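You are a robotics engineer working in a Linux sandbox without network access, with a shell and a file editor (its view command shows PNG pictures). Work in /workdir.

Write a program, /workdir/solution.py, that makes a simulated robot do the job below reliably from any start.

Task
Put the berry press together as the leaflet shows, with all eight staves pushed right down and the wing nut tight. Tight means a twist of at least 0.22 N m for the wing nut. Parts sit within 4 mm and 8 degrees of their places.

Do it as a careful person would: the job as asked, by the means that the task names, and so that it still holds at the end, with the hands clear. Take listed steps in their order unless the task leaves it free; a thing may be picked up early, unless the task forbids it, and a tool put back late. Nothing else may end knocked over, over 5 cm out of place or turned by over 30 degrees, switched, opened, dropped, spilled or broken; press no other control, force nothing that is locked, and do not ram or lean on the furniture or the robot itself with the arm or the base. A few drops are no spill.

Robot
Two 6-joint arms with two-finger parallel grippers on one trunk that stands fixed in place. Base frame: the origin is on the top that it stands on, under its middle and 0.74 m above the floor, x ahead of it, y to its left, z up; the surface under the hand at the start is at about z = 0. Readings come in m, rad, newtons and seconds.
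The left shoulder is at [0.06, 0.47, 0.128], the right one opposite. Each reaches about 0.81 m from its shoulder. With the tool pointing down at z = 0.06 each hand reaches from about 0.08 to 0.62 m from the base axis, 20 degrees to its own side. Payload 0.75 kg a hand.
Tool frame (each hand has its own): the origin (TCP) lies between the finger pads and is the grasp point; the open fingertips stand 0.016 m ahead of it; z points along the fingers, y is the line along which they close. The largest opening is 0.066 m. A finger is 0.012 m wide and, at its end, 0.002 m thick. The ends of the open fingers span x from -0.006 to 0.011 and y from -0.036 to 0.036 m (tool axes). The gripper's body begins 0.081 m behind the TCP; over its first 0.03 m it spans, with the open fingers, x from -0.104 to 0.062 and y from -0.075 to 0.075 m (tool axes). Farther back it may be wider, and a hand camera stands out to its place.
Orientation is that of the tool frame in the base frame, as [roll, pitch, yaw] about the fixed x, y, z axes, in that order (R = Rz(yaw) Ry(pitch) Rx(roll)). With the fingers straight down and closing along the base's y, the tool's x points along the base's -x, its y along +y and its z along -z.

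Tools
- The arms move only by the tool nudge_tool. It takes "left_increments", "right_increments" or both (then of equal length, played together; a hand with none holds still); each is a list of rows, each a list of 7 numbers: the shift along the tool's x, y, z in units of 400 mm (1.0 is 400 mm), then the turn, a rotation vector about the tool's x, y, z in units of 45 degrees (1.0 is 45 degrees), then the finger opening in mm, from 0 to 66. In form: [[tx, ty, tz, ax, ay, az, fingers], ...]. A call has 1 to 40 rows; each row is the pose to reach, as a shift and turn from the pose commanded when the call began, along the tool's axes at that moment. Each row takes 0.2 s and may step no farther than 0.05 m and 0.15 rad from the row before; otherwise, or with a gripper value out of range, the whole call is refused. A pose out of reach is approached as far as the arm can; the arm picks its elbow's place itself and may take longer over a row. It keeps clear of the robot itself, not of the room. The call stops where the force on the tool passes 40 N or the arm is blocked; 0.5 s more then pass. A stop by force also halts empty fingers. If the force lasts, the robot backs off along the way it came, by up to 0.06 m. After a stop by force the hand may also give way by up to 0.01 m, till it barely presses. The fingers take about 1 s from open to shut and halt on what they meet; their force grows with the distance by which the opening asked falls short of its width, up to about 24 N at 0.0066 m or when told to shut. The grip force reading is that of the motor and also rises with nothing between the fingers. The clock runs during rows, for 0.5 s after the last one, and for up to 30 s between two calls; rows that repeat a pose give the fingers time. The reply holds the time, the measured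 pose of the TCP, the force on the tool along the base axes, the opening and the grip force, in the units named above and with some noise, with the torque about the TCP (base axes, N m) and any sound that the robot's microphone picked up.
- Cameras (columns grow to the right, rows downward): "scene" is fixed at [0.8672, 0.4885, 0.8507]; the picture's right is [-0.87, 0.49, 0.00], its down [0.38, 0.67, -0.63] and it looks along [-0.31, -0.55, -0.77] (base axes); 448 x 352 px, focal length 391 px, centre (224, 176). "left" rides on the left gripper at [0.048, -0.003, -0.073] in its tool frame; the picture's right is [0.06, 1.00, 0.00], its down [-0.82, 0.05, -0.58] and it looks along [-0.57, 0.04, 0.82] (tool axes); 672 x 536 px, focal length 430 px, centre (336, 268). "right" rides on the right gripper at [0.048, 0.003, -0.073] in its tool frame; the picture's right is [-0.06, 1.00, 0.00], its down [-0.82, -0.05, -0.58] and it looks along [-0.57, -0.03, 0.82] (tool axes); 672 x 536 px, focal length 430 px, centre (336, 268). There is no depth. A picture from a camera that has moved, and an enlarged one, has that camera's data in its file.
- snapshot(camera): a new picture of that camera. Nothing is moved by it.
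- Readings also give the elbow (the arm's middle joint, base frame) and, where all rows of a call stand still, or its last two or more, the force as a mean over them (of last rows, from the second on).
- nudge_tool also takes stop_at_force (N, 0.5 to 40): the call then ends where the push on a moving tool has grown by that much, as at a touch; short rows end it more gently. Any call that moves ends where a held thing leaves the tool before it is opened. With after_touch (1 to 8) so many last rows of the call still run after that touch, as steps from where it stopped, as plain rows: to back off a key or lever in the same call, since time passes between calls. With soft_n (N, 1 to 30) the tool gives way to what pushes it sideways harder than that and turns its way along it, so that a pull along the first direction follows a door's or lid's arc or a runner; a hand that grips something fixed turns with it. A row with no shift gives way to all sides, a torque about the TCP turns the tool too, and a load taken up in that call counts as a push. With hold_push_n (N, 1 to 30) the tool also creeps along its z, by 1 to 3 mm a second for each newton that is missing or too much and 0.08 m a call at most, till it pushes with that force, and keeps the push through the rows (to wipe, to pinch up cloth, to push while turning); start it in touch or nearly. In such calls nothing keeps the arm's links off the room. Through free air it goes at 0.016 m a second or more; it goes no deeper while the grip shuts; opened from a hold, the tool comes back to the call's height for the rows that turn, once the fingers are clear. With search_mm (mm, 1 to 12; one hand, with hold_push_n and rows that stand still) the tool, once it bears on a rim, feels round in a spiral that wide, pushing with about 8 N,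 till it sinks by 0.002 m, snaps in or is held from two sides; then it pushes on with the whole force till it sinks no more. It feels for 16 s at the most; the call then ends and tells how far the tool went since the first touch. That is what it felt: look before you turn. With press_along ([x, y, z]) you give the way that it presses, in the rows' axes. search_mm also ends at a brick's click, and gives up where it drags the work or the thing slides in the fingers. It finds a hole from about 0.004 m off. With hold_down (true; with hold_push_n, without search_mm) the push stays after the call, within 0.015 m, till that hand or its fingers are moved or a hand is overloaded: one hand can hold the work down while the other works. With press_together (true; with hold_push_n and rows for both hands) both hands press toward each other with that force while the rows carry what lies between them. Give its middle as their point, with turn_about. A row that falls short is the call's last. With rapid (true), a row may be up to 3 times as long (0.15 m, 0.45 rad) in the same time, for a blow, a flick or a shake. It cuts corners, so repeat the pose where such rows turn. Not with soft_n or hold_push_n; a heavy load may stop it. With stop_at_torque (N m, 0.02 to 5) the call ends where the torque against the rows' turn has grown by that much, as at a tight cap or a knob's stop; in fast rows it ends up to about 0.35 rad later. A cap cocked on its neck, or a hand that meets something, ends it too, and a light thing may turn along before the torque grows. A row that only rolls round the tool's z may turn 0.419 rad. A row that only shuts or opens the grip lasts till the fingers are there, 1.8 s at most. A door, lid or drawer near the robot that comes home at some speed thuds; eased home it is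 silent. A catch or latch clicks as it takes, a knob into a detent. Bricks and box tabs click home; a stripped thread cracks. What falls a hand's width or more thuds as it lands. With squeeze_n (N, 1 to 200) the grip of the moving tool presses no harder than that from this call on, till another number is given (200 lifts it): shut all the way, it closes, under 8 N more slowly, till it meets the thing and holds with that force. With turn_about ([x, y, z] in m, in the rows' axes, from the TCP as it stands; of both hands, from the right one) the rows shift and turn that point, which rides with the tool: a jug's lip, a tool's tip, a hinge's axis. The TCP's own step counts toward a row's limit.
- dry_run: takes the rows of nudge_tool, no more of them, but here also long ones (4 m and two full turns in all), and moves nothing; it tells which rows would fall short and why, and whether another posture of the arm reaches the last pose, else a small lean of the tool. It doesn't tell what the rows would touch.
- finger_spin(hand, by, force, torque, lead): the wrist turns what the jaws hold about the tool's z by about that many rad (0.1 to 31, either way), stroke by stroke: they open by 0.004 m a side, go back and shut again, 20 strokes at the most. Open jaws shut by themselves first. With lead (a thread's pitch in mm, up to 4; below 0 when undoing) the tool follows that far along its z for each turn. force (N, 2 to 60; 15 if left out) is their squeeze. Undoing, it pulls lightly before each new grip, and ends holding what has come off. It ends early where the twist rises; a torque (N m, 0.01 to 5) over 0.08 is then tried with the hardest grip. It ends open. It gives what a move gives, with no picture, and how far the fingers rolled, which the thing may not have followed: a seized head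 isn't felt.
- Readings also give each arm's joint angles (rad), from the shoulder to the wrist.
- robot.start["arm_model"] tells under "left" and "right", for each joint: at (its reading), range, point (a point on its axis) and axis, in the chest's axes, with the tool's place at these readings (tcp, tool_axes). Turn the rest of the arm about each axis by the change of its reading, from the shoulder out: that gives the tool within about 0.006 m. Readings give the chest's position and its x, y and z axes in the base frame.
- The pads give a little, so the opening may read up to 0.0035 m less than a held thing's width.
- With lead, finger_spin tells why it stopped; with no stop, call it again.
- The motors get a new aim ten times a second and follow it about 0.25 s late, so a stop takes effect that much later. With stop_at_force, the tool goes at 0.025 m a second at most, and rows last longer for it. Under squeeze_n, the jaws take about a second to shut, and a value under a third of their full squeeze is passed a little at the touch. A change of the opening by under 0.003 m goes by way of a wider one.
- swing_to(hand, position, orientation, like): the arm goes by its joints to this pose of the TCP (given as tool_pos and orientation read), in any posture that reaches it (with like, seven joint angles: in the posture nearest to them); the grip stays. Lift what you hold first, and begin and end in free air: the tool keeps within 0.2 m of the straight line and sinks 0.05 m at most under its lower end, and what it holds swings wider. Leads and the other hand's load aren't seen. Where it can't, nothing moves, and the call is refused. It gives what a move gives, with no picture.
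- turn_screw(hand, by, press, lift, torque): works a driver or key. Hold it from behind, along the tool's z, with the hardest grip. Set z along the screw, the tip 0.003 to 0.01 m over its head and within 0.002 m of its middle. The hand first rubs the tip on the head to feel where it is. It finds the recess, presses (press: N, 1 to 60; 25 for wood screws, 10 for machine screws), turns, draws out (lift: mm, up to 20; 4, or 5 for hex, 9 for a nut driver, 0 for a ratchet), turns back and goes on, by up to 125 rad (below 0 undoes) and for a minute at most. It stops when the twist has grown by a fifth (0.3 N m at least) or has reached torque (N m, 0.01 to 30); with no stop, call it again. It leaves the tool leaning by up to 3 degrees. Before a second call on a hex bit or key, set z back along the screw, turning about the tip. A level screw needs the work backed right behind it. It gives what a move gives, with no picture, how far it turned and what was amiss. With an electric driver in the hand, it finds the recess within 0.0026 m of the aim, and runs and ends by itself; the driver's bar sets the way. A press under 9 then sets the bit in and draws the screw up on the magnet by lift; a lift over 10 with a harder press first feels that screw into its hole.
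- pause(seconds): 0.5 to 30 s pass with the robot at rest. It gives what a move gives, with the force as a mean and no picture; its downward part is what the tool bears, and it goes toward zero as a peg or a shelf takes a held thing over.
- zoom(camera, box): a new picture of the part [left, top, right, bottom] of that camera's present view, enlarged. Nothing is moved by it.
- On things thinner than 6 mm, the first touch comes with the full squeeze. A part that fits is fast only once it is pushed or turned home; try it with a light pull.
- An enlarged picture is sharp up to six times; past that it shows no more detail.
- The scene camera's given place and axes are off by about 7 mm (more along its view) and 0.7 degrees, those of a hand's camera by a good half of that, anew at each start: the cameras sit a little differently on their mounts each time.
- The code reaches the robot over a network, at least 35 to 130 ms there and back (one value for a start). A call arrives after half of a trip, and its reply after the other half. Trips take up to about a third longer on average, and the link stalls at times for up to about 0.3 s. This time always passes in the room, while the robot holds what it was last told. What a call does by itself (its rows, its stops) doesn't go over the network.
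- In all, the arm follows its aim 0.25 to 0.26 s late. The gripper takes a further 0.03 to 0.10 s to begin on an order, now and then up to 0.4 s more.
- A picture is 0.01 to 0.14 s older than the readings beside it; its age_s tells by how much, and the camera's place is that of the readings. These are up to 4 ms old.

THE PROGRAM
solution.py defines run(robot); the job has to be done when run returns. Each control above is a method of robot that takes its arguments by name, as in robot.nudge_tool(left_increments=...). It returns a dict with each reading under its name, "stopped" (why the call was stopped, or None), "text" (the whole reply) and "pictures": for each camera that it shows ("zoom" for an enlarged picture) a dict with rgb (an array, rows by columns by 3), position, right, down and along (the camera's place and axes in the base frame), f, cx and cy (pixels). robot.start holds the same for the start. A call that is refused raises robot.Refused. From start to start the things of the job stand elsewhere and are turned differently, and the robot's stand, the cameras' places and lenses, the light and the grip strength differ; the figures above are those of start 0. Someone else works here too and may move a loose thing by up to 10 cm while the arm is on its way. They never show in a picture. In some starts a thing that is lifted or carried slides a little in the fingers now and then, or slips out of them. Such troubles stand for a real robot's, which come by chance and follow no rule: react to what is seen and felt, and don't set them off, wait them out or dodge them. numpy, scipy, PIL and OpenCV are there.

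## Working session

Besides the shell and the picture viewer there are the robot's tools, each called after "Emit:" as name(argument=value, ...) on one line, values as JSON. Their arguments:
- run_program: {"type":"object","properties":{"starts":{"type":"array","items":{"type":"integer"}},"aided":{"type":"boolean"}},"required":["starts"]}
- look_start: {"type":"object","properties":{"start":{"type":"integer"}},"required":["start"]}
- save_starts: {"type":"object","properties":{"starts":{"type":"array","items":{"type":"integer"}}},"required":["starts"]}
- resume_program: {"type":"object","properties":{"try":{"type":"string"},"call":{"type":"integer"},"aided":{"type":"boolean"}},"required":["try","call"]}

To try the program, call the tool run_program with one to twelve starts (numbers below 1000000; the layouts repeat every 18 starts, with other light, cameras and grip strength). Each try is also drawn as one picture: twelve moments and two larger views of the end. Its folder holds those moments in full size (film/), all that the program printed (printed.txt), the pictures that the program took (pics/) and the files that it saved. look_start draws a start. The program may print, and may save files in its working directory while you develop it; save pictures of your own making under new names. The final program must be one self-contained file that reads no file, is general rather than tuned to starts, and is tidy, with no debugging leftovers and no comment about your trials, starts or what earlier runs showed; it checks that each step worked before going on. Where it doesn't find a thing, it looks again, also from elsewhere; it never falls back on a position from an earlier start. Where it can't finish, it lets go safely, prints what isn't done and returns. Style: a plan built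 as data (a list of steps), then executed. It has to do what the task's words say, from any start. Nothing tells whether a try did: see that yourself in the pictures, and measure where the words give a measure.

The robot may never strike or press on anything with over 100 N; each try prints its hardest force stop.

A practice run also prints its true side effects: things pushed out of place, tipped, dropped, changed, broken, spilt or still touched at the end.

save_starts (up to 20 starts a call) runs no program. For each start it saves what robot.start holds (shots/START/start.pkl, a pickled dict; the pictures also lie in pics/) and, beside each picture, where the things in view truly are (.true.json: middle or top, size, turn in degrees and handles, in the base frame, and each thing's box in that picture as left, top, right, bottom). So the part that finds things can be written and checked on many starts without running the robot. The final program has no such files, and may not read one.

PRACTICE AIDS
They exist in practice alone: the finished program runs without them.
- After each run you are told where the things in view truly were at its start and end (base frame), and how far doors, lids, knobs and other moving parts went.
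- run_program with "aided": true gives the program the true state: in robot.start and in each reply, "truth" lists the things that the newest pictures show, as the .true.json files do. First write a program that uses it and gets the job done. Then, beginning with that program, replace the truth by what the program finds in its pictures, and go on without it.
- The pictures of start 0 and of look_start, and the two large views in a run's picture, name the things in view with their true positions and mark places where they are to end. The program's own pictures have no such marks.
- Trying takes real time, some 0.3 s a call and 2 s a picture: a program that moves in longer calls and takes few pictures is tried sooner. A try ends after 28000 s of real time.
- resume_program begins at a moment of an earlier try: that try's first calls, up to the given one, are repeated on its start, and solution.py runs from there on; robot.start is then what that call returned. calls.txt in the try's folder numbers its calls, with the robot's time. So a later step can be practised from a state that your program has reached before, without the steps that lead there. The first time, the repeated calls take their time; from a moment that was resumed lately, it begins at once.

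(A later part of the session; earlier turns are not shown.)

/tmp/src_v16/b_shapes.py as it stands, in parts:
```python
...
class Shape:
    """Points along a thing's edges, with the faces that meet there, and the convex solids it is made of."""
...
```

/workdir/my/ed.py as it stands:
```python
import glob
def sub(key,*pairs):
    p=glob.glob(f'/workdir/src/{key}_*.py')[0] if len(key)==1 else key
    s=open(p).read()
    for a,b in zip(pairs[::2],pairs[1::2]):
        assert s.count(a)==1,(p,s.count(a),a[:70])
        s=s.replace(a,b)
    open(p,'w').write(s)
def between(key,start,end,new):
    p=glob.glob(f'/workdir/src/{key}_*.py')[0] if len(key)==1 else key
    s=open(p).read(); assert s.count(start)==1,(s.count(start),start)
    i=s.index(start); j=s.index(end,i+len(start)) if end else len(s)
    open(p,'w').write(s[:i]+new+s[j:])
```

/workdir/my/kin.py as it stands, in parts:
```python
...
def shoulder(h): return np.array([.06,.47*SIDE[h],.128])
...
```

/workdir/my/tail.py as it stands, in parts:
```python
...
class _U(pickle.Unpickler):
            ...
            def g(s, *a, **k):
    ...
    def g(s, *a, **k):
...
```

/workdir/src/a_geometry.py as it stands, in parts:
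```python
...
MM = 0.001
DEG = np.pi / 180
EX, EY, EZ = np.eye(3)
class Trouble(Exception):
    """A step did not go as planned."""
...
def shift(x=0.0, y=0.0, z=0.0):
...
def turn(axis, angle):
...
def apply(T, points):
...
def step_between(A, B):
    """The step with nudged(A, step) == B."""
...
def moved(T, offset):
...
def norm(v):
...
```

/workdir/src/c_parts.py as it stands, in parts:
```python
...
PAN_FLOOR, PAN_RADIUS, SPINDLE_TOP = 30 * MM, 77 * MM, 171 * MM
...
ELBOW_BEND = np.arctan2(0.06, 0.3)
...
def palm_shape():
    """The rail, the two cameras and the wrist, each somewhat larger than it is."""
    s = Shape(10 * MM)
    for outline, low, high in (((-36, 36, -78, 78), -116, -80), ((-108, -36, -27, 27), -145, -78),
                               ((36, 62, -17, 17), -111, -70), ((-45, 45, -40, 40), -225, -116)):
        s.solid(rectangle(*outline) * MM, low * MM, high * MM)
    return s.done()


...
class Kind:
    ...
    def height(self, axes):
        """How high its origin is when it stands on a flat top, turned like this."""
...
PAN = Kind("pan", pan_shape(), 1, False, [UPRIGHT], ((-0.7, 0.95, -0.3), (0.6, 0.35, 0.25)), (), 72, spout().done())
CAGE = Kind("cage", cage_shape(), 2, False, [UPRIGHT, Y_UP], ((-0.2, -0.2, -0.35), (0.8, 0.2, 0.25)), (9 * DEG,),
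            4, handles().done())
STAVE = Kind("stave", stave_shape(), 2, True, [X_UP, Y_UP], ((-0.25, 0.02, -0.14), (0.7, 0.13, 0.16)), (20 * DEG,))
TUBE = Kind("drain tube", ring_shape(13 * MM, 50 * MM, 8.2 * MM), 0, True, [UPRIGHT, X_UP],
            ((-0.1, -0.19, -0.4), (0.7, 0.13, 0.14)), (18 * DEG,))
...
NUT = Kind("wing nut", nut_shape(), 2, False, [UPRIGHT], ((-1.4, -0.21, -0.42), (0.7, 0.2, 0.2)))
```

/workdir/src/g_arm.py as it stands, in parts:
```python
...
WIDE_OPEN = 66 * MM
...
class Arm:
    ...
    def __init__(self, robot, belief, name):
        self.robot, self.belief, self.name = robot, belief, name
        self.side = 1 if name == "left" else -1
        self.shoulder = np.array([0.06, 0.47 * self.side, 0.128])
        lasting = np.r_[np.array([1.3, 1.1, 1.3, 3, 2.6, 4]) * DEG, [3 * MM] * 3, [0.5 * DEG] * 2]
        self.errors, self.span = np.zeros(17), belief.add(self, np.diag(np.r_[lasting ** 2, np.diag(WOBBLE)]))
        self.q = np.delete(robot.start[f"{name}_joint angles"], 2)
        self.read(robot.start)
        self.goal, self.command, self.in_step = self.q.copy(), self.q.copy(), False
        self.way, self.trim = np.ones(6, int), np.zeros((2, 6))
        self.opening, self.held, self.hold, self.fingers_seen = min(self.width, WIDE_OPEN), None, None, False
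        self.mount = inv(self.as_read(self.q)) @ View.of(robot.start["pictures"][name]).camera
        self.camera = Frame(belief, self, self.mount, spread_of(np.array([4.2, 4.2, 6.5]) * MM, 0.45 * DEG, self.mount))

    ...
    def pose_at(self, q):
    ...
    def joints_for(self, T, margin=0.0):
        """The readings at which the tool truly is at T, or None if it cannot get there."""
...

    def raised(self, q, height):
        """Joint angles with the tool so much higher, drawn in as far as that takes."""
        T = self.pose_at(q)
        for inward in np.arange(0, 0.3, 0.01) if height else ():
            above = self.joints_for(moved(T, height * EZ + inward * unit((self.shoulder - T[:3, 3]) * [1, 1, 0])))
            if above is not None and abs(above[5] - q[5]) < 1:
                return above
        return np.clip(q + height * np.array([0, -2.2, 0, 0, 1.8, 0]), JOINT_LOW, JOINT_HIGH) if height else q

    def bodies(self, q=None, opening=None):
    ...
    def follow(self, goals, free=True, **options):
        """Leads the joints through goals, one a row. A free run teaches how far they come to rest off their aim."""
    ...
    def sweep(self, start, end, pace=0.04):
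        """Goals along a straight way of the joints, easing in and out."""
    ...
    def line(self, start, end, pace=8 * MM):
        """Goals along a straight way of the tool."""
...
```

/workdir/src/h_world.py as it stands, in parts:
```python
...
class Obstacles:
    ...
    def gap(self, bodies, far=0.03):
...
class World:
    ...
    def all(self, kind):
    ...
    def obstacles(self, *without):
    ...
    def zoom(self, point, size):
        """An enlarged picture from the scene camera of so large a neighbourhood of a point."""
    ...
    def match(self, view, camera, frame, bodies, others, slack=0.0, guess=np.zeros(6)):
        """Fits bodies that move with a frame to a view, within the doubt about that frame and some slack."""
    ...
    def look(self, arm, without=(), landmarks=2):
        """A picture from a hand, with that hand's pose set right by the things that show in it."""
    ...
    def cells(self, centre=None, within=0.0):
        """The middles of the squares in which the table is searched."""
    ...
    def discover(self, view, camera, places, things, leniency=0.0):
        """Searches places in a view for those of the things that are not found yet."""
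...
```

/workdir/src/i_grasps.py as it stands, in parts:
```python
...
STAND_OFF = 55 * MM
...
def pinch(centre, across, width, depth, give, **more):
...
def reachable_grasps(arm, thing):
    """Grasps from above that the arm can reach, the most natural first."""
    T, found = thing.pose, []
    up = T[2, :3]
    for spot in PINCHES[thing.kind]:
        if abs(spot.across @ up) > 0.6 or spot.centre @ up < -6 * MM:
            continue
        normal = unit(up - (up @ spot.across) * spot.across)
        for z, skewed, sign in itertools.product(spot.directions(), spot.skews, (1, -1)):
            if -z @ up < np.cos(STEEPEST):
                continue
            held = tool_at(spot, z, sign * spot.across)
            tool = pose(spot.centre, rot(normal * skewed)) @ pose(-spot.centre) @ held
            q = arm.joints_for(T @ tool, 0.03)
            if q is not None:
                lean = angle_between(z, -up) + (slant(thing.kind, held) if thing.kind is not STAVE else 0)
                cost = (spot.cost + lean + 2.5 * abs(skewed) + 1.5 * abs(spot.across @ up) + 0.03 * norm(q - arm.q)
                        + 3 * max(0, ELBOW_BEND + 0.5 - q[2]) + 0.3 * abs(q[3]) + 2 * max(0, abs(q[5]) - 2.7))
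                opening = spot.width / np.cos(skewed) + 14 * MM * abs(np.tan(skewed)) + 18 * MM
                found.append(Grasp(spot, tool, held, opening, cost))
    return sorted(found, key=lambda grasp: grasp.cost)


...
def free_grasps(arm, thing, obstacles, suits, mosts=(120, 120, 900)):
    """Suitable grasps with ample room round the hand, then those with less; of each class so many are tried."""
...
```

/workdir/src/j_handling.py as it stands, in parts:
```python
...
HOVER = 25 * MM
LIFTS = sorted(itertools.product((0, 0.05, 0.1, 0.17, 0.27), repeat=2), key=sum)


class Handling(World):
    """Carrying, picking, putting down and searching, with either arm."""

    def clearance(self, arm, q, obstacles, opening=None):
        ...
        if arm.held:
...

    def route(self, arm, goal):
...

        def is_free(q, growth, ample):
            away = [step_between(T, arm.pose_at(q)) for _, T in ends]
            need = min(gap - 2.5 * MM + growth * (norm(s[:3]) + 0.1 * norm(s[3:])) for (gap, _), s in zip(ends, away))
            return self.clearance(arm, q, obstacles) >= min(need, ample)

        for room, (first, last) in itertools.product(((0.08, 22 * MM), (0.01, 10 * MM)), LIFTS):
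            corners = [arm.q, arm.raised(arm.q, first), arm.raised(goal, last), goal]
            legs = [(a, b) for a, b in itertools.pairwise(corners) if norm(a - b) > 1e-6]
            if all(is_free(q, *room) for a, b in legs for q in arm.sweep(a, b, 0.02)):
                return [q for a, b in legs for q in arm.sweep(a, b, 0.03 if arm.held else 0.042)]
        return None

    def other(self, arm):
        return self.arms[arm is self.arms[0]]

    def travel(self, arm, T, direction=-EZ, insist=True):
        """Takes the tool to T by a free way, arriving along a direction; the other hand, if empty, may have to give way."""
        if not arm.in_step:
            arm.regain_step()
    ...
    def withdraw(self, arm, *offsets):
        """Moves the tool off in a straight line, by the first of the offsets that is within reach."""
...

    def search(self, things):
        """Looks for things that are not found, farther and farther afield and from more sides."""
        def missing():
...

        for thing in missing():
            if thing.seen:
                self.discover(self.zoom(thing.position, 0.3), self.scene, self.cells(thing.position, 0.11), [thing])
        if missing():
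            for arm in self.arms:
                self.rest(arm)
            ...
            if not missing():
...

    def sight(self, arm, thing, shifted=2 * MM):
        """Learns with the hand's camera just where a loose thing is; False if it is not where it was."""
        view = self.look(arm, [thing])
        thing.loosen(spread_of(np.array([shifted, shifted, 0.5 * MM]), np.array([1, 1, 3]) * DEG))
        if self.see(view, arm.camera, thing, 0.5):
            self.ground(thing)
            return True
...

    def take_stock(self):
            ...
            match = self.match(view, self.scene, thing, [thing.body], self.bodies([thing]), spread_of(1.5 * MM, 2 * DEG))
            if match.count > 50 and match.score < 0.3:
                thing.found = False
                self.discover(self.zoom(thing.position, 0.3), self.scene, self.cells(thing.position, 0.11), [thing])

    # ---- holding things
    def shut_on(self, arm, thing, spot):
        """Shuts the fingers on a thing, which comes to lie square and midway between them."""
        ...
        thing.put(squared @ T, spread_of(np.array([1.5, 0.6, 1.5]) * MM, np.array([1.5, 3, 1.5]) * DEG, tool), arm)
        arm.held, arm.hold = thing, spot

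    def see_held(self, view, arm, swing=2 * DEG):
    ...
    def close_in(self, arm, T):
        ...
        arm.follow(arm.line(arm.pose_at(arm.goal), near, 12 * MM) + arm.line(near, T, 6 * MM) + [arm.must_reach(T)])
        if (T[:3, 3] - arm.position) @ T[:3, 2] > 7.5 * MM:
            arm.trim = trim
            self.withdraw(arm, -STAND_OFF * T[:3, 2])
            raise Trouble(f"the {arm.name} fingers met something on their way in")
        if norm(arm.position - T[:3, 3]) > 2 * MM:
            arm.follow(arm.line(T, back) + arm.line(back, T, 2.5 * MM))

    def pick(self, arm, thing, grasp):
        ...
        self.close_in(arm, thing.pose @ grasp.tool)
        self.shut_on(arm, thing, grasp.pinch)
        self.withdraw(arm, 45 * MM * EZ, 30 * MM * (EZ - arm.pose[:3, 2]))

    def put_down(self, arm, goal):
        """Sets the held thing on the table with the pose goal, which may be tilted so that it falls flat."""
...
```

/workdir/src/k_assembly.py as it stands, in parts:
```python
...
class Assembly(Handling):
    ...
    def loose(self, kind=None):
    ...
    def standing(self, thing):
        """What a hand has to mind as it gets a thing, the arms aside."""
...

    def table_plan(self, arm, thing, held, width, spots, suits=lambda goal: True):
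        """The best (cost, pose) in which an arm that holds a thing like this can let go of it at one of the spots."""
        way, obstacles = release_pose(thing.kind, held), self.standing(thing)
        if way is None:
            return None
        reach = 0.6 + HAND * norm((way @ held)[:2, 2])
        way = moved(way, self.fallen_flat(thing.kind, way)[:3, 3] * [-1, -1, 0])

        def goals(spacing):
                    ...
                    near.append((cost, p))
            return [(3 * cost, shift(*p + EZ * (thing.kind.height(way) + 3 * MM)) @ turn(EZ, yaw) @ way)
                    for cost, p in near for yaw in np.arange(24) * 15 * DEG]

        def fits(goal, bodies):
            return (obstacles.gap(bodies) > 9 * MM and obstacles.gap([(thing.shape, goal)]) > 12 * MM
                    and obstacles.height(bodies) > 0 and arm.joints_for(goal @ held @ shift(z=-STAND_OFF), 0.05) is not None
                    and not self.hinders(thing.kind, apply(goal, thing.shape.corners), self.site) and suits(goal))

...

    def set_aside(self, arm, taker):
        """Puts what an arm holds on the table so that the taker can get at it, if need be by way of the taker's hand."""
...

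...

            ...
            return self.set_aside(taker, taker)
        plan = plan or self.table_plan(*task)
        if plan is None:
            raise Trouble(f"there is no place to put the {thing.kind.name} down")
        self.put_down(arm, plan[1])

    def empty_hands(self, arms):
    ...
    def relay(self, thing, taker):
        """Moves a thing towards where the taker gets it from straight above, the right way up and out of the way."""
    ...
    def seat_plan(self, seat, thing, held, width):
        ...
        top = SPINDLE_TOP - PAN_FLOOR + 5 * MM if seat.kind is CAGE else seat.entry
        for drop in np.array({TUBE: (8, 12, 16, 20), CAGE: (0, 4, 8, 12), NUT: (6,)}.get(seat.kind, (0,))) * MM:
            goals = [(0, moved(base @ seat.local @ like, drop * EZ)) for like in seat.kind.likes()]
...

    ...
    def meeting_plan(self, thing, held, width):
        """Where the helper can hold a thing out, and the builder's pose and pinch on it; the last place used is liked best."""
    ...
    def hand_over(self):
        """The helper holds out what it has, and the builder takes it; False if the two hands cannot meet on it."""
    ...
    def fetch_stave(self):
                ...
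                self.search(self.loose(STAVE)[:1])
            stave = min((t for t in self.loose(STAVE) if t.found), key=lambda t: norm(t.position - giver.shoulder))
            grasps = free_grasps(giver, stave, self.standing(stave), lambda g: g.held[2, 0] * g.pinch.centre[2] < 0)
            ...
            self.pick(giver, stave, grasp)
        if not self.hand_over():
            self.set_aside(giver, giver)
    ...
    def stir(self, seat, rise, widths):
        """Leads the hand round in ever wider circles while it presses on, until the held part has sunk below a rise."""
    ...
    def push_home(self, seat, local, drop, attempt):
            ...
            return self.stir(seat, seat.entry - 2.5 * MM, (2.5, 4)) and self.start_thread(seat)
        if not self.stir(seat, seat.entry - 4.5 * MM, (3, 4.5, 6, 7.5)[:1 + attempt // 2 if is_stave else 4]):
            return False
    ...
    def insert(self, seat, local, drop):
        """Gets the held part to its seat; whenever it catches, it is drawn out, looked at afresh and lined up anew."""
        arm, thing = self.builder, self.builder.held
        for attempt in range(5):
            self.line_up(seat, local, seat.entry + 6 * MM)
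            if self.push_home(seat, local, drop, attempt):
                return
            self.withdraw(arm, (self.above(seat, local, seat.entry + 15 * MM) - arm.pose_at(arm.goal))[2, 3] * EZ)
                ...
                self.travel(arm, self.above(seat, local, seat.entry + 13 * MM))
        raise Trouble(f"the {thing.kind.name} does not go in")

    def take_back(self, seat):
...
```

View /workdir/my/a.png

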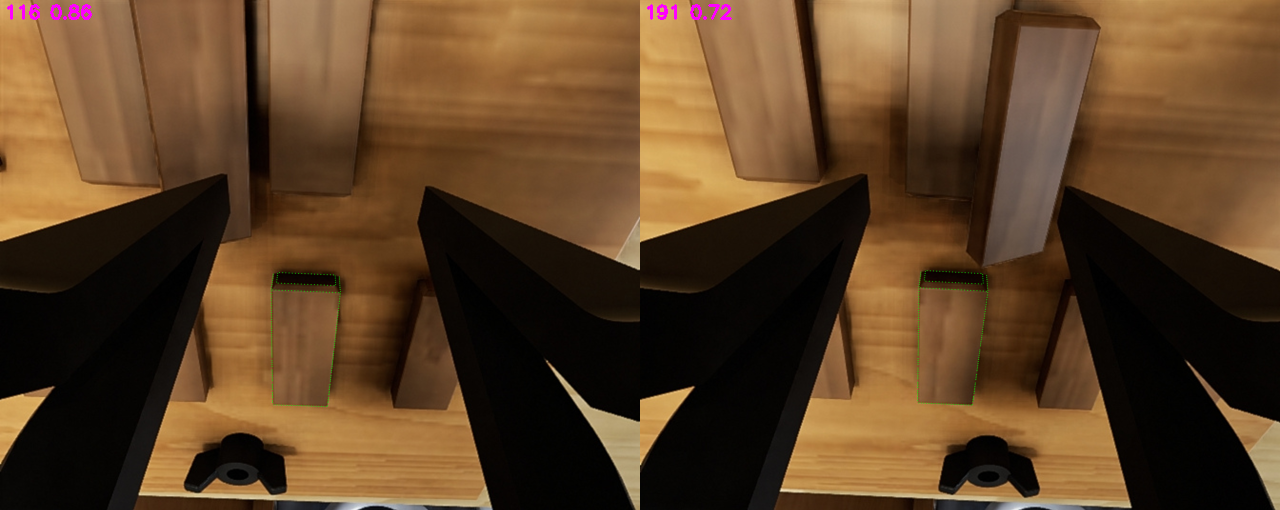

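```bash
cd /workdir; cp -r src src_bak24; cd my; grep -n "left_at" ../src/*.py | cut -c1-160; python3 - <<'E'
from ed import *
sub('c','''    """The rail, the two cameras and the wrist, each somewhat larger than it is."""
    s = Shape(10 * MM)
    for outline, low, high in (((-36, 36, -78, 78), -116, -80), ((-108, -36, -27, 27), -145, -78),
''','''    """The rail with its sliders, the two cameras and the wrist, each somewhat larger than it is."""
    s = Shape(10 * MM)
    for outline, low, high in (((-36, 36, -78, 78), -116, -80), ((-16, 16, -64, 64), -80, -73), ((-108, -36, -27, 27), -145, -78),
''')
sub('g','''        self.opening, self.held, self.hold, self.fingers_seen = min(self.width, WIDE_OPEN), None, None, False
''','''        self.opening, self.held, self.hold, self.fingers_seen = min(self.width, WIDE_OPEN), None, None, False
        self.source, self.balks = None, []
''','''    def raised(self, q, height):
        """Joint angles with the tool so much higher, drawn in as far as that takes."""
        T = self.pose_at(q)
        for inward in np.arange(0, 0.3, 0.01) if height else ():
''','''    def balks_near(self, point, distance):
        """How often the tool has failed to get to somewhere near a point."""
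        return sum(norm(balk - point) < distance for balk in self.balks)

    def raised(self, q, height, straight=True):
        """Joint angles with the tool so much higher: straight up, drawn in as far as that takes, or from the shoulder."""
        T = self.pose_at(q)
        for inward in np.arange(0, 0.3, 0.01) if height and straight else ():
''')
between('j','LIFTS = sorted','\n\nclass Handling','''LIFTS = [(height, True) for height in (0, 0.05, 0.1, 0.17, 0.27)] + [(0.14, False), (0.28, False)]
''')
between('j','''        def is_free(q, growth, ample):''','''    def other(self''','''        def is_free(q, growth, ample):
            away = [step_between(T, arm.pose_at(q)) for _, T in ends]
            need = min(gap - 2.5 * MM + growth * (norm(s[:3]) + 0.1 * norm(s[3:])) for (gap, _), s in zip(ends, away))
            return self.clearance(arm, q, obstacles) >= min(need, ample)

        @functools.cache
        def is_open(a, b, room):
            return a == b or all(is_free(q, *room) for q in arm.sweep(np.array(a), np.array(b), 0.02))

        lifts = sorted(itertools.product(LIFTS, LIFTS), key=lambda pair: sum(height + (not straight) for height, straight in pair))
        for room, (first, last) in itertools.product(((0.08, 22 * MM), (0.01, 10 * MM)), lifts):
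            corners = [tuple(q) for q in (arm.q, arm.raised(arm.q, *first), arm.raised(goal, *last), goal)]
            if all(is_open(*corners[k:k + 2], room) for k in (0, 2, 1)):
                legs = [np.array(leg) for leg in itertools.pairwise(corners) if leg[0] != leg[1]]
                return [q for a, b in legs for q in arm.sweep(a, b, 0.03 if arm.held else 0.042)]
        return None

''')
sub('j','''        if way is None:
            raise Trouble(f"the {arm.name} arm finds no free way")
''','''        if way is None:
            arm.balks.append(T[:3, 3])
            raise Trouble(f"the {arm.name} arm finds no free way")
''','''        arm.held, arm.hold = thing, spot
''','''        arm.held, arm.hold, arm.source = thing, spot, None
''','''        if (T[:3, 3] - arm.position) @ T[:3, 2] > 7.5 * MM:
            arm.trim = trim
            self.withdraw(arm, -STAND_OFF * T[:3, 2])
            raise Trouble(f"the {arm.name} fingers met something on their way in")
        if norm(arm.position - T[:3, 3]) > 2 * MM:
            arm.follow(arm.line(T, back) + arm.line(back, T, 2.5 * MM))
''','''        if (T[:3, 3] - arm.position) @ T[:3, 2] < 7.5 * MM and norm(arm.position - T[:3, 3]) > 2 * MM:
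            arm.follow(arm.line(T, back) + arm.line(back, T, 2.5 * MM))
        if norm(arm.position - T[:3, 3]) > 7 * MM:
            arm.trim = trim
            arm.balks.append(T[:3, 3])
            self.withdraw(arm, -STAND_OFF * T[:3, 2])
            raise Trouble(f"the {arm.name} fingers did not get to their place")
''','''        self.shut_on(arm, thing, grasp.pinch)
        self.withdraw''','''        self.shut_on(arm, thing, grasp.pinch)
        arm.source = arm.pose
        self.withdraw''','''            if match.count > 50 and match.score < 0.3:
                thing.found = False
                self.discover(self.zoom(thing.position, 0.3), self.scene, self.cells(thing.position, 0.11), [thing])
''','''            thing.found = match.count <= 50 or match.score >= 0.3
        self.glance([t for t in self.things if t.parent is None and t.kind is not PAN])
''','''        for thing in missing():
            if thing.seen:
                self.discover(self.zoom(thing.position, 0.3), self.scene, self.cells(thing.position, 0.11), [thing])
        if missing():
''','''        self.glance(things)
        if missing():
''','''    def search(self, things):
''','''    def glance(self, things):
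        """Looks with the scene camera for lost things near where they last were."""
        for thing in things:
            if thing.seen and not thing.found:
                self.discover(self.zoom(thing.position, 0.3), self.scene, self.cells(thing.position, 0.11), [thing])

    def search(self, things):
''','''        """Learns with the hand's camera just where a loose thing is; False if it is not where it was."""
        view = self.look(arm, [thing])
''','''        """Learns with the hand's camera just where a loose thing is; False if it is not where it was."""
        view = self.look(arm, [thing])
        lost = [t for t in self.things if not t.found and t.parent is None and norm((t.position - thing.position)[:2]) < 0.15]
        self.discover(view, arm.camera, self.cells(thing.position, 0.06), lost)
''')
sub('i','''                        + 3 * max(0, ELBOW_BEND + 0.5 - q[2]) + 0.3 * abs(q[3]) + 2 * max(0, abs(q[5]) - 2.7))
''','''                        + 3 * max(0, ELBOW_BEND + 0.5 - q[2]) + 0.3 * abs(q[3]) + 2 * max(0, abs(q[5]) - 2.7)
                        + sum(0.7 * arm.balks_near(apply(T @ tool, -back * EZ), 12 * MM) for back in (0, STAND_OFF)))
''')
sub('k','''    def table_plan(self, arm, thing, held, width, spots, suits=lambda goal: True):''','''    def table_plan(self, arm, thing, held, width, spots, suits=lambda goal: True, leeway=0.0):''',
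'''            return [(3 * cost, shift(*p + EZ * (thing.kind.height(way) + 3 * MM)) @ turn(EZ, yaw) @ way)
                    for cost, p in near for yaw in np.arange(24) * 15 * DEG]
''','''            return [(3 * cost + arm.balks_near(p, 0.08), shift(*p + EZ * (thing.kind.height(way) + 3 * MM)) @ turn(EZ, yaw) @ way)
                    for cost, p in near for yaw in np.arange(24) * 15 * DEG]
''','''            return (obstacles.gap(bodies) > 9 * MM and obstacles.gap([(thing.shape, goal)]) > 12 * MM
                    and obstacles.height(bodies) > 0 and arm.joints_for(goal @ held @ shift(z=-STAND_OFF), 0.05) is not None
''','''            beyond = [arm.joints_for(T, 0.05) for T in (goal @ held @ shift(z=-STAND_OFF), moved(goal @ held, 0.042 * EZ))]
            return (obstacles.gap(bodies) > 9 * MM - leeway and obstacles.gap([(thing.shape, goal)]) > 12 * MM - leeway
                    and obstacles.height(bodies) > -leeway
                    and all(q is not None and obstacles.gap(arm.bodies(q, width)) > 9 * MM - leeway for q in beyond)
''','''        plan = plan or self.table_plan(*task)
        if plan is None:
            raise Trouble(f"there is no place to put the {thing.kind.name} down")
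        self.put_down(arm, plan[1])
''','''        plan = plan or self.table_plan(*task) or self.table_plan(*task, leeway=6 * MM)
        if plan is None and arm.source is None:
            raise Trouble(f"there is no place to put the {thing.kind.name} down")
        self.put_down(arm, plan[1] if plan else arm.source @ thing.local)
''','''{TUBE: (8, 12, 16, 20), CAGE: (0, 4, 8, 12), NUT''','''{TUBE: (12, 16, 20, 24), CAGE: (0, 4, 6, 8), NUT''',
'''        if not self.stir(seat, seat.entry - 4.5 * MM, (3,''','''        if not self.stir(seat, max(seat.entry - 4.5 * MM, drop), (3,''',
'''        """Gets the held part to its seat; whenever it catches, it is drawn out, looked at afresh and lined up anew."""
        arm, thing = self.builder, self.builder.held
''','''        """Gets the held part to its seat; whenever it catches, it is drawn out, looked at afresh and lined up anew.

        If that does not help, it goes back on the table, to be taken differently.
        """
        arm, thing = self.builder, self.builder.held
''','''        raise Trouble(f"the {thing.kind.name} does not go in")
''','''        self.withdraw(arm, (SPINDLE_TOP - PAN_FLOOR if seat.kind is CAGE else 20 * MM) * EZ)
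        self.set_aside(arm, self.helper if seat.kind is STAVE else arm)
        raise Trouble(f"the {thing.kind.name} does not go in")
''')
between('k','''            stave = min((t for t in self.loose(STAVE) if t.found)''','''        if not self.hand_over():''','''            staves = sorted((t for t in self.loose(STAVE) if t.found),
                            key=lambda t: norm(t.position - giver.shoulder) + giver.balks_near(t.position, 45 * MM))
            for stave in staves:
                grasps = free_grasps(giver, stave, self.standing(stave), lambda g: g.held[2, 0] * g.pinch.centre[2] < 0, (120, 120, 120))
                grasp = next((g for g in itertools.islice(grasps, 6) if self.meeting_plan(stave, g.held, g.pinch.width)), None)
                if grasp:
                    break
            else:
                self.relay(staves[0], giver)
                raise Trouble("a stave had to be moved first")
            self.pick(giver, stave, grasp)
''')
E
grep -n "class Thing" -A22 ../src/e_belief.py; cut -c1-1000 mc1.txt | grep -v "OK$"; wc -l mc1.txt
```

```text
../src/e_belief.py:91:        self.left_at = []
../src/j_handling.py:212:        thing.left_at.append(thing.position)
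../src/k_assembly.py:130:                 + sum(0.5 * (np.linalg.norm((spots - p)[:, :2], axis=1) < 0.04) for p in thing.left_at))
86:class Thing(Frame):
87-    def __init__(self, belief, kind):
88-        super().__init__(belief, None, np.eye(4), np.zeros((6, 6)))
89-        self.kind, self.shape = kind, kind.shape
90-        self.seen = self.found = self.fitted = False
91-        self.left_at = []
92-
93-    @property
94-    def body(self):
95-        return self.shape, self.pose
13 1 196s R:cage(t8 s0) <MOVE cage [ 0.31 -0.38] up1> [the cage is not where it was] R:block(t0 s0) ->0.32,-0.19 R:cage(t0 s0) R:tube(t30 s30) ->0.44,-0.45 R:tube(t0 s0) R:plate(t7 s8) R:block(t0 s0) R:block(t15 s15) L:collar(t38 s38) ->0.23,-0.19 [the left arm finds no free way] ->0.23,-0.19 [the left arm finds no free way] ->0.23,-0.19 [the left arm finds no free way] FAIL fit the thrust collar: the left arm finds no free way ['fit_part', 'fetch', 'empty_hands', 'set_aside', 'pd', 'put_down', 'travel']
26 mc1.txt
```

```bash
cd /workdir; ls; ls src my; wc -l src/*.py; cat my/build.sh; ps aux | grep mc.py | head; cat my/mc1.txt | tail -40
```

```text
my
pics
runs
shots
solution.py
src
src_bak20
src_bak24
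start0
my:
__pycache__
a.png
b.png
b1.png
build.sh
cad.py
cal.pkl
cams.pkl
ck.py
conf.json
dev.py
dg.py
e1.py
e2.py
e20.py
e21.py
e22.py
e23.py
e24.py
e25.py
e26.py
e3.py
e4.py
e5.py
e6.py
ed.py
ent.py
kin.py
lay.py
leaf.png
lg.sh
m1.txt
m2.txt
mc.py
mc1.txt
mock.py
mont.py
scenes0.png
scenes1.png
slips.py
sv.py
t1.py
t10.py
t11.py
t12.py
t13.py
t14.py
t15.py
t16.py
t17.py
t18.py
t19.py
t2.py
t20.py
t21.py
t22.py
t23.py
t24.py
t25.py
t26.py
t27.py
t28.py
t29.py
t3.py
t30.py
t31.py
t32.py
t33.py
t34.py
t35.py
t4.py
t5.py
t6.py
t7.py
t8.py
t9.py
tail.py
top.py
vis.py
x1.py
x2.py

src:
a_geometry.py
b_shapes.py
c_parts.py
d_vision.py
e_belief.py
f_finding.py
g_arm.py
h_world.py
i_grasps.py
j_handling.py
k_assembly.py
l_plan.py
   124 src/a_geometry.py
   119 src/b_shapes.py
   220 src/c_parts.py
   237 src/d_vision.py
    95 src/e_belief.py
   208 src/f_finding.py
   282 src/g_arm.py
   240 src/h_world.py
   206 src/i_grasps.py
   238 src/j_handling.py
   772 src/k_assembly.py
    50 src/l_plan.py
  2791 total
#!/bin/bash
cd /workdir; cat src/*.py > solution.py
if [ "$1" != final ]; then cat my/tail.py >> solution.py; echo "$1" > my/conf.json; fi
OMP_NUM_THREADS=1 python3 -c "exec(open('solution.py').read())"
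agent     8991  0.0  0.0   4320  2632 ?        S    03:48   0:00 grep mc.py
0 1 91s R:cage(t11 s0) <MOVE cage [ 0.26 -0.39] up1> [the cage is not where it was] R:cage(t0 s0) R:tube(t40 s52) ->0.38,-0.42 R:tube(t0 s0) R:plate(t1 s15) R:block(t0 s0) <DROP block [0.4  0.03] up1> [slip] R:block(t7 s7) R:block(t15 s15) L:collar(t49 s82) ->0.40,-0.05 R:collar(t0 s0) L:nut(t22 s23) ->0.40,-0.05 R:nut(t0 s0) OK
1 1 112s R:cage(t0 s0) ->0.27,-0.27 R:collar(t52 s52) ->0.58,-0.31 R:cage(t0 s0) <MOVE stave [0.54 0.27] up0> [the stave is not where it was] R:tube(t0 s0) R:plate(t2 s15) R:block(t12 s7) R:block(t56 s90) <DROP block [ 0.65 -0.13] up1> [slip] R:block(t30 s30) R:collar(t0 s0) L:nut(t30 s30) ->0.40,-0.01 R:nut(t0 s0) OK
2 1 356s R:cage(t0 s0) ->0.27,-0.23 R:tube(t1 s0) ->0.46,-0.45 R:cage(t0 s0) R:tube(t0 s0) R:plate(t6 s8) R:block(t20 s0) <DROP block [ 0.48 -0.33] up0> [slip] R:block(t15 s90) ->0.40,-0.45 R:block(t0 s0) R:block(t45 s45) <MOVE block [ 0.58 -0.05] up1> [the pressing block is not where it was] R:block(t30 s30) L:collar(t27 s22) ->0.39,-0.02 R:collar(t0 s0) L:nut(t8 s8) ->0.39,-0.02 R:nut(t0 s0) OK
3 1 183s R:cage(t0 s0) ->0.50,-0.36 R:cage(t0 s0) R:tube(t0 s0) <MOVE tube [ 0.63 -0.52] up1> [the drain tube is not where it was] R:tube(t0 s0) <DROP tube [ 0.67 -0.5 ] up0> [slip] R:tube(t45 s45) ->0.58,-0.38 R:tube(t0 s0) R:plate(t6 s8) R:block(t6 s90) ->0.39,-0.42 R:block(t0 s0) R:block(t8 s8) L:collar(t7 s8) ->0.38,-0.02 R:collar(t0 s0) L:nut(t15 s15) ->0.38,-0.02 R:nut(t0 s0) OK
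4 1 141s R:cage(t0 s0) <DROP cage [ 0.45 -0.25] up1> [slip] R:cage(t0 s0) ->0.43,-0.54 R:cage(t0 s0) R:tube(t30 s60) ->0.38,-0.42 R:tube(t0 s0) R:plate(t0 s0) R:block(t15 s15) L:block(t45 s45) ->0.54,-0.06 R:block(t22 s22) R:collar(t1 s0) <MOVE collar [ 0.42 -0.  ] up1> [the thrust collar is not where it was] R:collar(t15 s15) L:nut(t23 s22) ->0.40,-0.08 R:nut(t0 s0) OK
5 1 116s R:cage(t0 s0) <DROP cage [ 0.5  -0.03] up0> [slip] R:cage(t15 s90) ->0.66,-0.43 R:block(t0 s0) ->0.28,-0.27 R:cage(t0 s0) R:tube(t45 s45) ->0.59,-0.37 R:tube(t0 s0) R:plate(t0 s0) <MOVE plate [ 0.59 -0.31] up1> [the pressing plate is not where it was] R:plate(t0 s0) R:block(t0 s0) R:block(t16 s0) L:collar(t38 s38) ->0.38,-0.03 R:collar(t0 s0) L:nut(t0 s0) ->0.38,0.00 R:nut(t0 s0) OK
6 1 204s R:cage(t0 s0) ->0.61,-0.54 R:plate(t4 s8) <DROP plate [ 0.47 -0.52] up1> [slip] R:plate(t0 s0) ->0.43,-0.53 R:cage(t0 s0) R:tube(t0 s0) R:plate(t0 s0) R:block(t7 s8) <MOVE block [ 0.61 -0.37] up1> [the pressing block is not where it was] R:block(t0 s0) R:block(t56 s56) ->0.43,-0.17 R:block(t0 s0) R:collar(t15 s15) L:nut(t38 s38) ->0.40,-0.14 R:nut(t0 s0) OK
7 1 108s R:cage(t0 s0) <DROP cage [ 0.43 -0.25] up1> [slip] R:cage(t0 s0) ->0.36,-0.43 R:block(t8 s7) ->0.61,-0.47 <MOVE pan [0.42 0.05] up1> [the pan is not where it was] R:cage(t0 s0) R:tube(t0 s0) R:plate(t5 s8) R:block(t0 s0) R:block(t15 s15) L:collar(t56 s56) ->0.42,-0.04 R:collar(t0 s0) L:nut(t30 s30) ->0.39,-0.04 R:nut(t0 s0) OK
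8 1 98s R:cage(t0 s0) ->0.56,-0.44 R:cage(t0 s0) R:tube(t7 s0) <DROP tube [ 0.48 -0.32] up1> [slip] R:tube(t0 s0) R:plate(t1 s0) <MOVE plate [ 0.28 -0.32] up1> [the pressing plate is not where it was] R:plate(t0 s0) R:block(t0 s0) R:block(t52 s52) ->0.51,-0.43 R:block(t0 s0) L:collar(t7 s8) ->0.38,0.01 R:collar(t0 s0) L:nut(t15 s15) ->0.38,0.01 R:nut(t0 s0) OK
9 1 106s R:cage(t8 s0) <DROP cage [ 0.25 -0.29] up0> [slip] R:cage(t0 s90) ->0.23,-0.28 R:cage(t0 s0) R:tube(t15 s15) ->0.59,-0.40 R:tube(t0 s0) R:plate(t30 s30) R:block(t0 s0) R:block(t52 s52) ->0.47,-0.43 R:block(t0 s0) R:collar(t23 s23) <MOVE collar [ 0.55 -0.13] up1> [the thrust collar is not where it was] R:collar(t8 s8) L:nut(t15 s15) ->0.39,-0.04 R:nut(t0 s0) OK
10 1 111s R:cage(t0 s0) <DROP cage [ 0.41 -0.24] up0> [slip] R:cage(t0 s90) ->0.45,-0.57 R:cage(t0 s0) R:tube(t0 s0) R:plate(t0 s0) R:block(t15 s0) R:block(t7 s7) R:collar(t22 s23) <MOVE collar [ 0.52 -0.1 ] up1> [the thrust collar is not where it was] R:collar(t7 s8) L:nut(t15 s15) ->0.38,-0.03 R:nut(t15 s15) ->0.54,-0.34 R:nut(t0 s0) OK
11 1 171s R:block(t0 s0) ->0.33,-0.30 R:block(t0 s0) ->0.39,-0.51 R:cage(t10 s0) R:tube(t0 s0) <MOVE tube [ 0.54 -0.37] up1> [the drain tube is not where it was] R:tube(t0 s0) R:plate(t45 s45) <DROP plate [ 0.71 -0.2 ] up1> [slip] R:plate(t34 s34) ->0.59,-0.46 R:plate(t0 s0) R:block(t7 s8) R:block(t0 s0) L:collar(t38 s38) ->0.44,-0.04 R:collar(t0 s0) L:nut(t38 s38) ->0.45,-0.03 R:nut(t7 s8) ->0.44,-0.07 R:nut(t0 s0) OK
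12 1 134s R:cage(t0 s0) ->0.61,-0.54 R:block(t0 s0) ->0.55,-0.34 R:cage(t0 s0) R:tube(t1 s0) R:plate(t4 s8) <DROP plate [ 0.41 -0.52] up1> [slip] R:plate(t0 s0) R:block(t0 s0) R:block(t23 s23) R:collar(t30 s30) <MOVE collar [ 0.68 -0.11] up1> [the thrust collar is not where it was] R:collar(t52 s52) ->0.55,-0.40 R:collar(t0 s0) L:nut(t15 s15) ->0.39,-0.05 R:nut(t15 s15) ->0.40,-0.41 R:nut(t0 s0) OK
13 1 196s R:cage(t8 s0) <MOVE cage [ 0.31 -0.38] up1> [the cage is not where it was] R:block(t0 s0) ->0.32,-0.19 R:cage(t0 s0) R:tube(t30 s30) ->0.44,-0.45 R:tube(t0 s0) R:plate(t7 s8) R:block(t0 s0) R:block(t15 s15) L:collar(t38 s38) ->0.23,-0.19 [the left arm finds no free way] ->0.23,-0.19 [the left arm finds no free way] ->0.23,-0.19 [the left arm finds no free way] FAIL fit the thrust collar: the left arm finds no free way ['fit_part', 'fetch', 'empty_hands', 'set_aside', 'pd', 'put_down', 'travel']
14 1 158s R:cage(t0 s0) ->0.52,-0.46 R:block(t0 s0) <DROP block [ 0.58 -0.21] up0> [slip] R:block(t0 s90) ->0.40,-0.47 R:cage(t0 s0) L:tube(t44 s52) ->0.39,-0.10 R:tube(t0 s0) R:plate(t2 s15) R:block(t0 s0) R:block(t30 s30) <MOVE block [ 0.59 -0.29] up1> [the pressing block is not where it was] R:block(t8 s8) L:collar(t52 s52) ->0.39,-0.09 R:collar(t0 s0) L:nut(t23 s23) ->0.42,-0.06 R:nut(t0 s0) OK
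15 1 118s R:cage(t0 s0) ->0.45,-0.38 R:cage(t0 s0) R:tube(t7 s8) ->0.51,-0.43 R:tube(t0 s0) R:plate(t0 s0) <DROP plate [ 0.62 -0.42] up1> [slip] R:plate(t0 s0) R:block(t0 s0) R:block(t31 s30) <MOVE block [ 0.63 -0.17] up1> [the pressing block is not where it was] R:block(t22 s22) L:collar(t38 s38) ->0.40,-0.07 R:collar(t0 s0) L:nut(t22 s22) ->0.40,-0.05 R:nut(t0 s0) OK
16 1 93s R:cage(t9 s0) R:tube(t8 s83) <DROP tube [ 0.29 -0.36] up1> [slip] R:tube(t0 s0) R:plate(t0 s15) R:block(t0 s0) <MOVE block [ 0.48 -0.15] up1> [the pressing block is not where it was] R:block(t0 s0) R:block(t8 s7) L:collar(t21 s23) ->0.42,-0.06 R:collar(t0 s0) L:nut(t30 s30) ->0.43,-0.08 R:nut(t0 s0) OK
17 1 97s R:cage(t0 s0) ->0.55,-0.49 R:block(t0 s0) ->0.40,-0.36 R:cage(t0 s0) <MOVE stave [0.47 0.23] up0> [the stave is not where it was] <DROP stave [0.45 0.26] up0> [slip] R:tube(t0 s0) R:plate(t0 s0) R:block(t0 s0) R:block(t30 s30) R:collar(t15 s15) L:nut(t15 s15) ->0.39,-0.01 R:nut(t0 s0) OK
0 2 102s R:cage(t11 s0) R:tube(t40 s52) <MOVE tube [ 0.26 -0.28] up0> [the drain tube is not where it was] R:tube(t56 s34) ->0.42,-0.44 R:tube(t0 s0) R:plate(t1 s15) R:block(t0 s0) <DROP block [ 0.39 -0.01] up0> [slip] L:block(t0 s90) ->0.41,-0.09 R:block(t0 s0) R:block(t7 s7) L:collar(t49 s82) ->0.40,-0.05 R:collar(t0 s0) L:nut(t22 s23) ->0.40,-0.05 R:nut(t0 s0) OK
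1 2 79s R:cage(t0 s0) ->0.27,-0.27 R:collar(t52 s52) ->0.58,-0.31 <MOVE pan [ 0.43 -0.01] up1> [the pan is not where it was] R:cage(t0 s0) R:tube(t0 s0) R:plate(t2 s15) R:block(t12 s7) <DROP block [ 0.44 -0.46] up0> [slip] R:block(t0 s90) ->0.41,-0.46 R:block(t0 s0) R:block(t56 s90) ->0.40,-0.46 R:block(t0 s0) R:collar(t0 s0) L:nut(t30 s30) ->0.40,-0.01 R:nut(t0 s0) OK
2 2 95s R:cage(t0 s0) ->0.27,-0.23 R:tube(t1 s0) ->0.46,-0.45 R:cage(t0 s0) <DROP stave [0.51 0.35] up0> [slip] R:tube(t0 s0) R:plate(t6 s8) R:block(t20 s0) R:block(t45 s45) ->0.53,-0.41 R:block(t0 s0) L:collar(t27 s22) ->0.39,-0.02 R:collar(t0 s0) L:nut(t8 s8) <MOVE nut [0.54 0.36] up1> [the wing nut is not where it was] L:nut(t8 s8) ->0.39,-0.02 R:nut(t0 s0) OK
3 2 90s R:cage(t0 s0) ->0.50,-0.36 R:cage(t0 s0) R:tube(t0 s0) R:plate(t6 s8) <DROP plate [ 0.4  -0.55] up1> [slip] R:plate(t0 s0) R:block(t6 s90) ->0.39,-0.42 R:block(t0 s0) R:block(t8 s8) L:collar(t7 s8) ->0.38,-0.02 R:collar(t0 s0) L:nut(t15 s15) <MOVE nut [0.59 0.26] up1> [the wing nut is not where it was] L:nut(t15 s15) ->0.38,-0.02 R:nut(t0 s0) OK
4 2 98s R:cage(t0 s0) ->0.43,-0.54 R:cage(t0 s0) R:tube(t30 s60) ->0.38,-0.42 R:tube(t0 s0) R:plate(t0 s0) R:block(t15 s15) L:block(t45 s45) ->0.54,-0.06 R:block(t22 s22) R:collar(t1 s0) <MOVE collar [ 0.42 -0.06] up1> [the thrust collar is not where it was] R:collar(t0 s0) <DROP collar [ 0.46 -0.05] up1> [slip] R:collar(t7 s7) L:nut(t23 s22) ->0.40,-0.08 R:nut(t0 s0) OK
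5 2 89s R:cage(t0 s0) ->0.62,-0.43 R:block(t0 s0) ->0.28,-0.27 R:cage(t0 s0) R:tube(t45 s45) <MOVE tube [ 0.61 -0.09] up1> [the drain tube is not where it was] R:tube(t30 s30) ->0.38,-0.04 R:tube(t0 s0) R:plate(t0 s0) R:block(t0 s0) R:block(t16 s0) L:collar(t38 s38) <DROP collar [0.57 0.02] up1> [slip] L:collar(t30 s30) ->0.38,-0.03 R:collar(t0 s0) L:nut(t0 s0) ->0.38,0.00 R:nut(t0 s0) OK
6 2 177s R:cage(t0 s0) <MOVE cage [ 0.44 -0.19] up1> [the cage is not where it was] R:cage(t0 s0) ->0.61,-0.54 R:plate(t4 s8) ->0.45,-0.53 R:cage(t0 s0) R:tube(t0 s0) R:plate(t0 s0) R:block(t7 s8) R:block(t56 s56) ->0.43,-0.17 R:block(t0 s0) R:collar(t15 s15) L:nut(t38 s38) <DROP nut [0.64 0.2 ] up1> [slip] L:nut(t38 s38) ->0.40,-0.14 R:nut(t0 s0) OK
7 2 93s R:cage(t0 s0) ->0.36,-0.43 R:block(t8 s7) ->0.61,-0.47 R:cage(t0 s0) R:tube(t0 s0) R:plate(t5 s8) <MOVE plate [ 0.48 -0.44] up1> [the pressing plate is not where it was] R:plate(t0 s0) R:block(t0 s0) R:block(t22 s22) L:collar(t56 s56) ->0.39,-0.04 R:collar(t0 s0) L:nut(t30 s30) <DROP nut [0.61 0.3 ] up1> [slip] L:nut(t30 s30) ->0.39,-0.04 R:nut(t0 s0) OK
```

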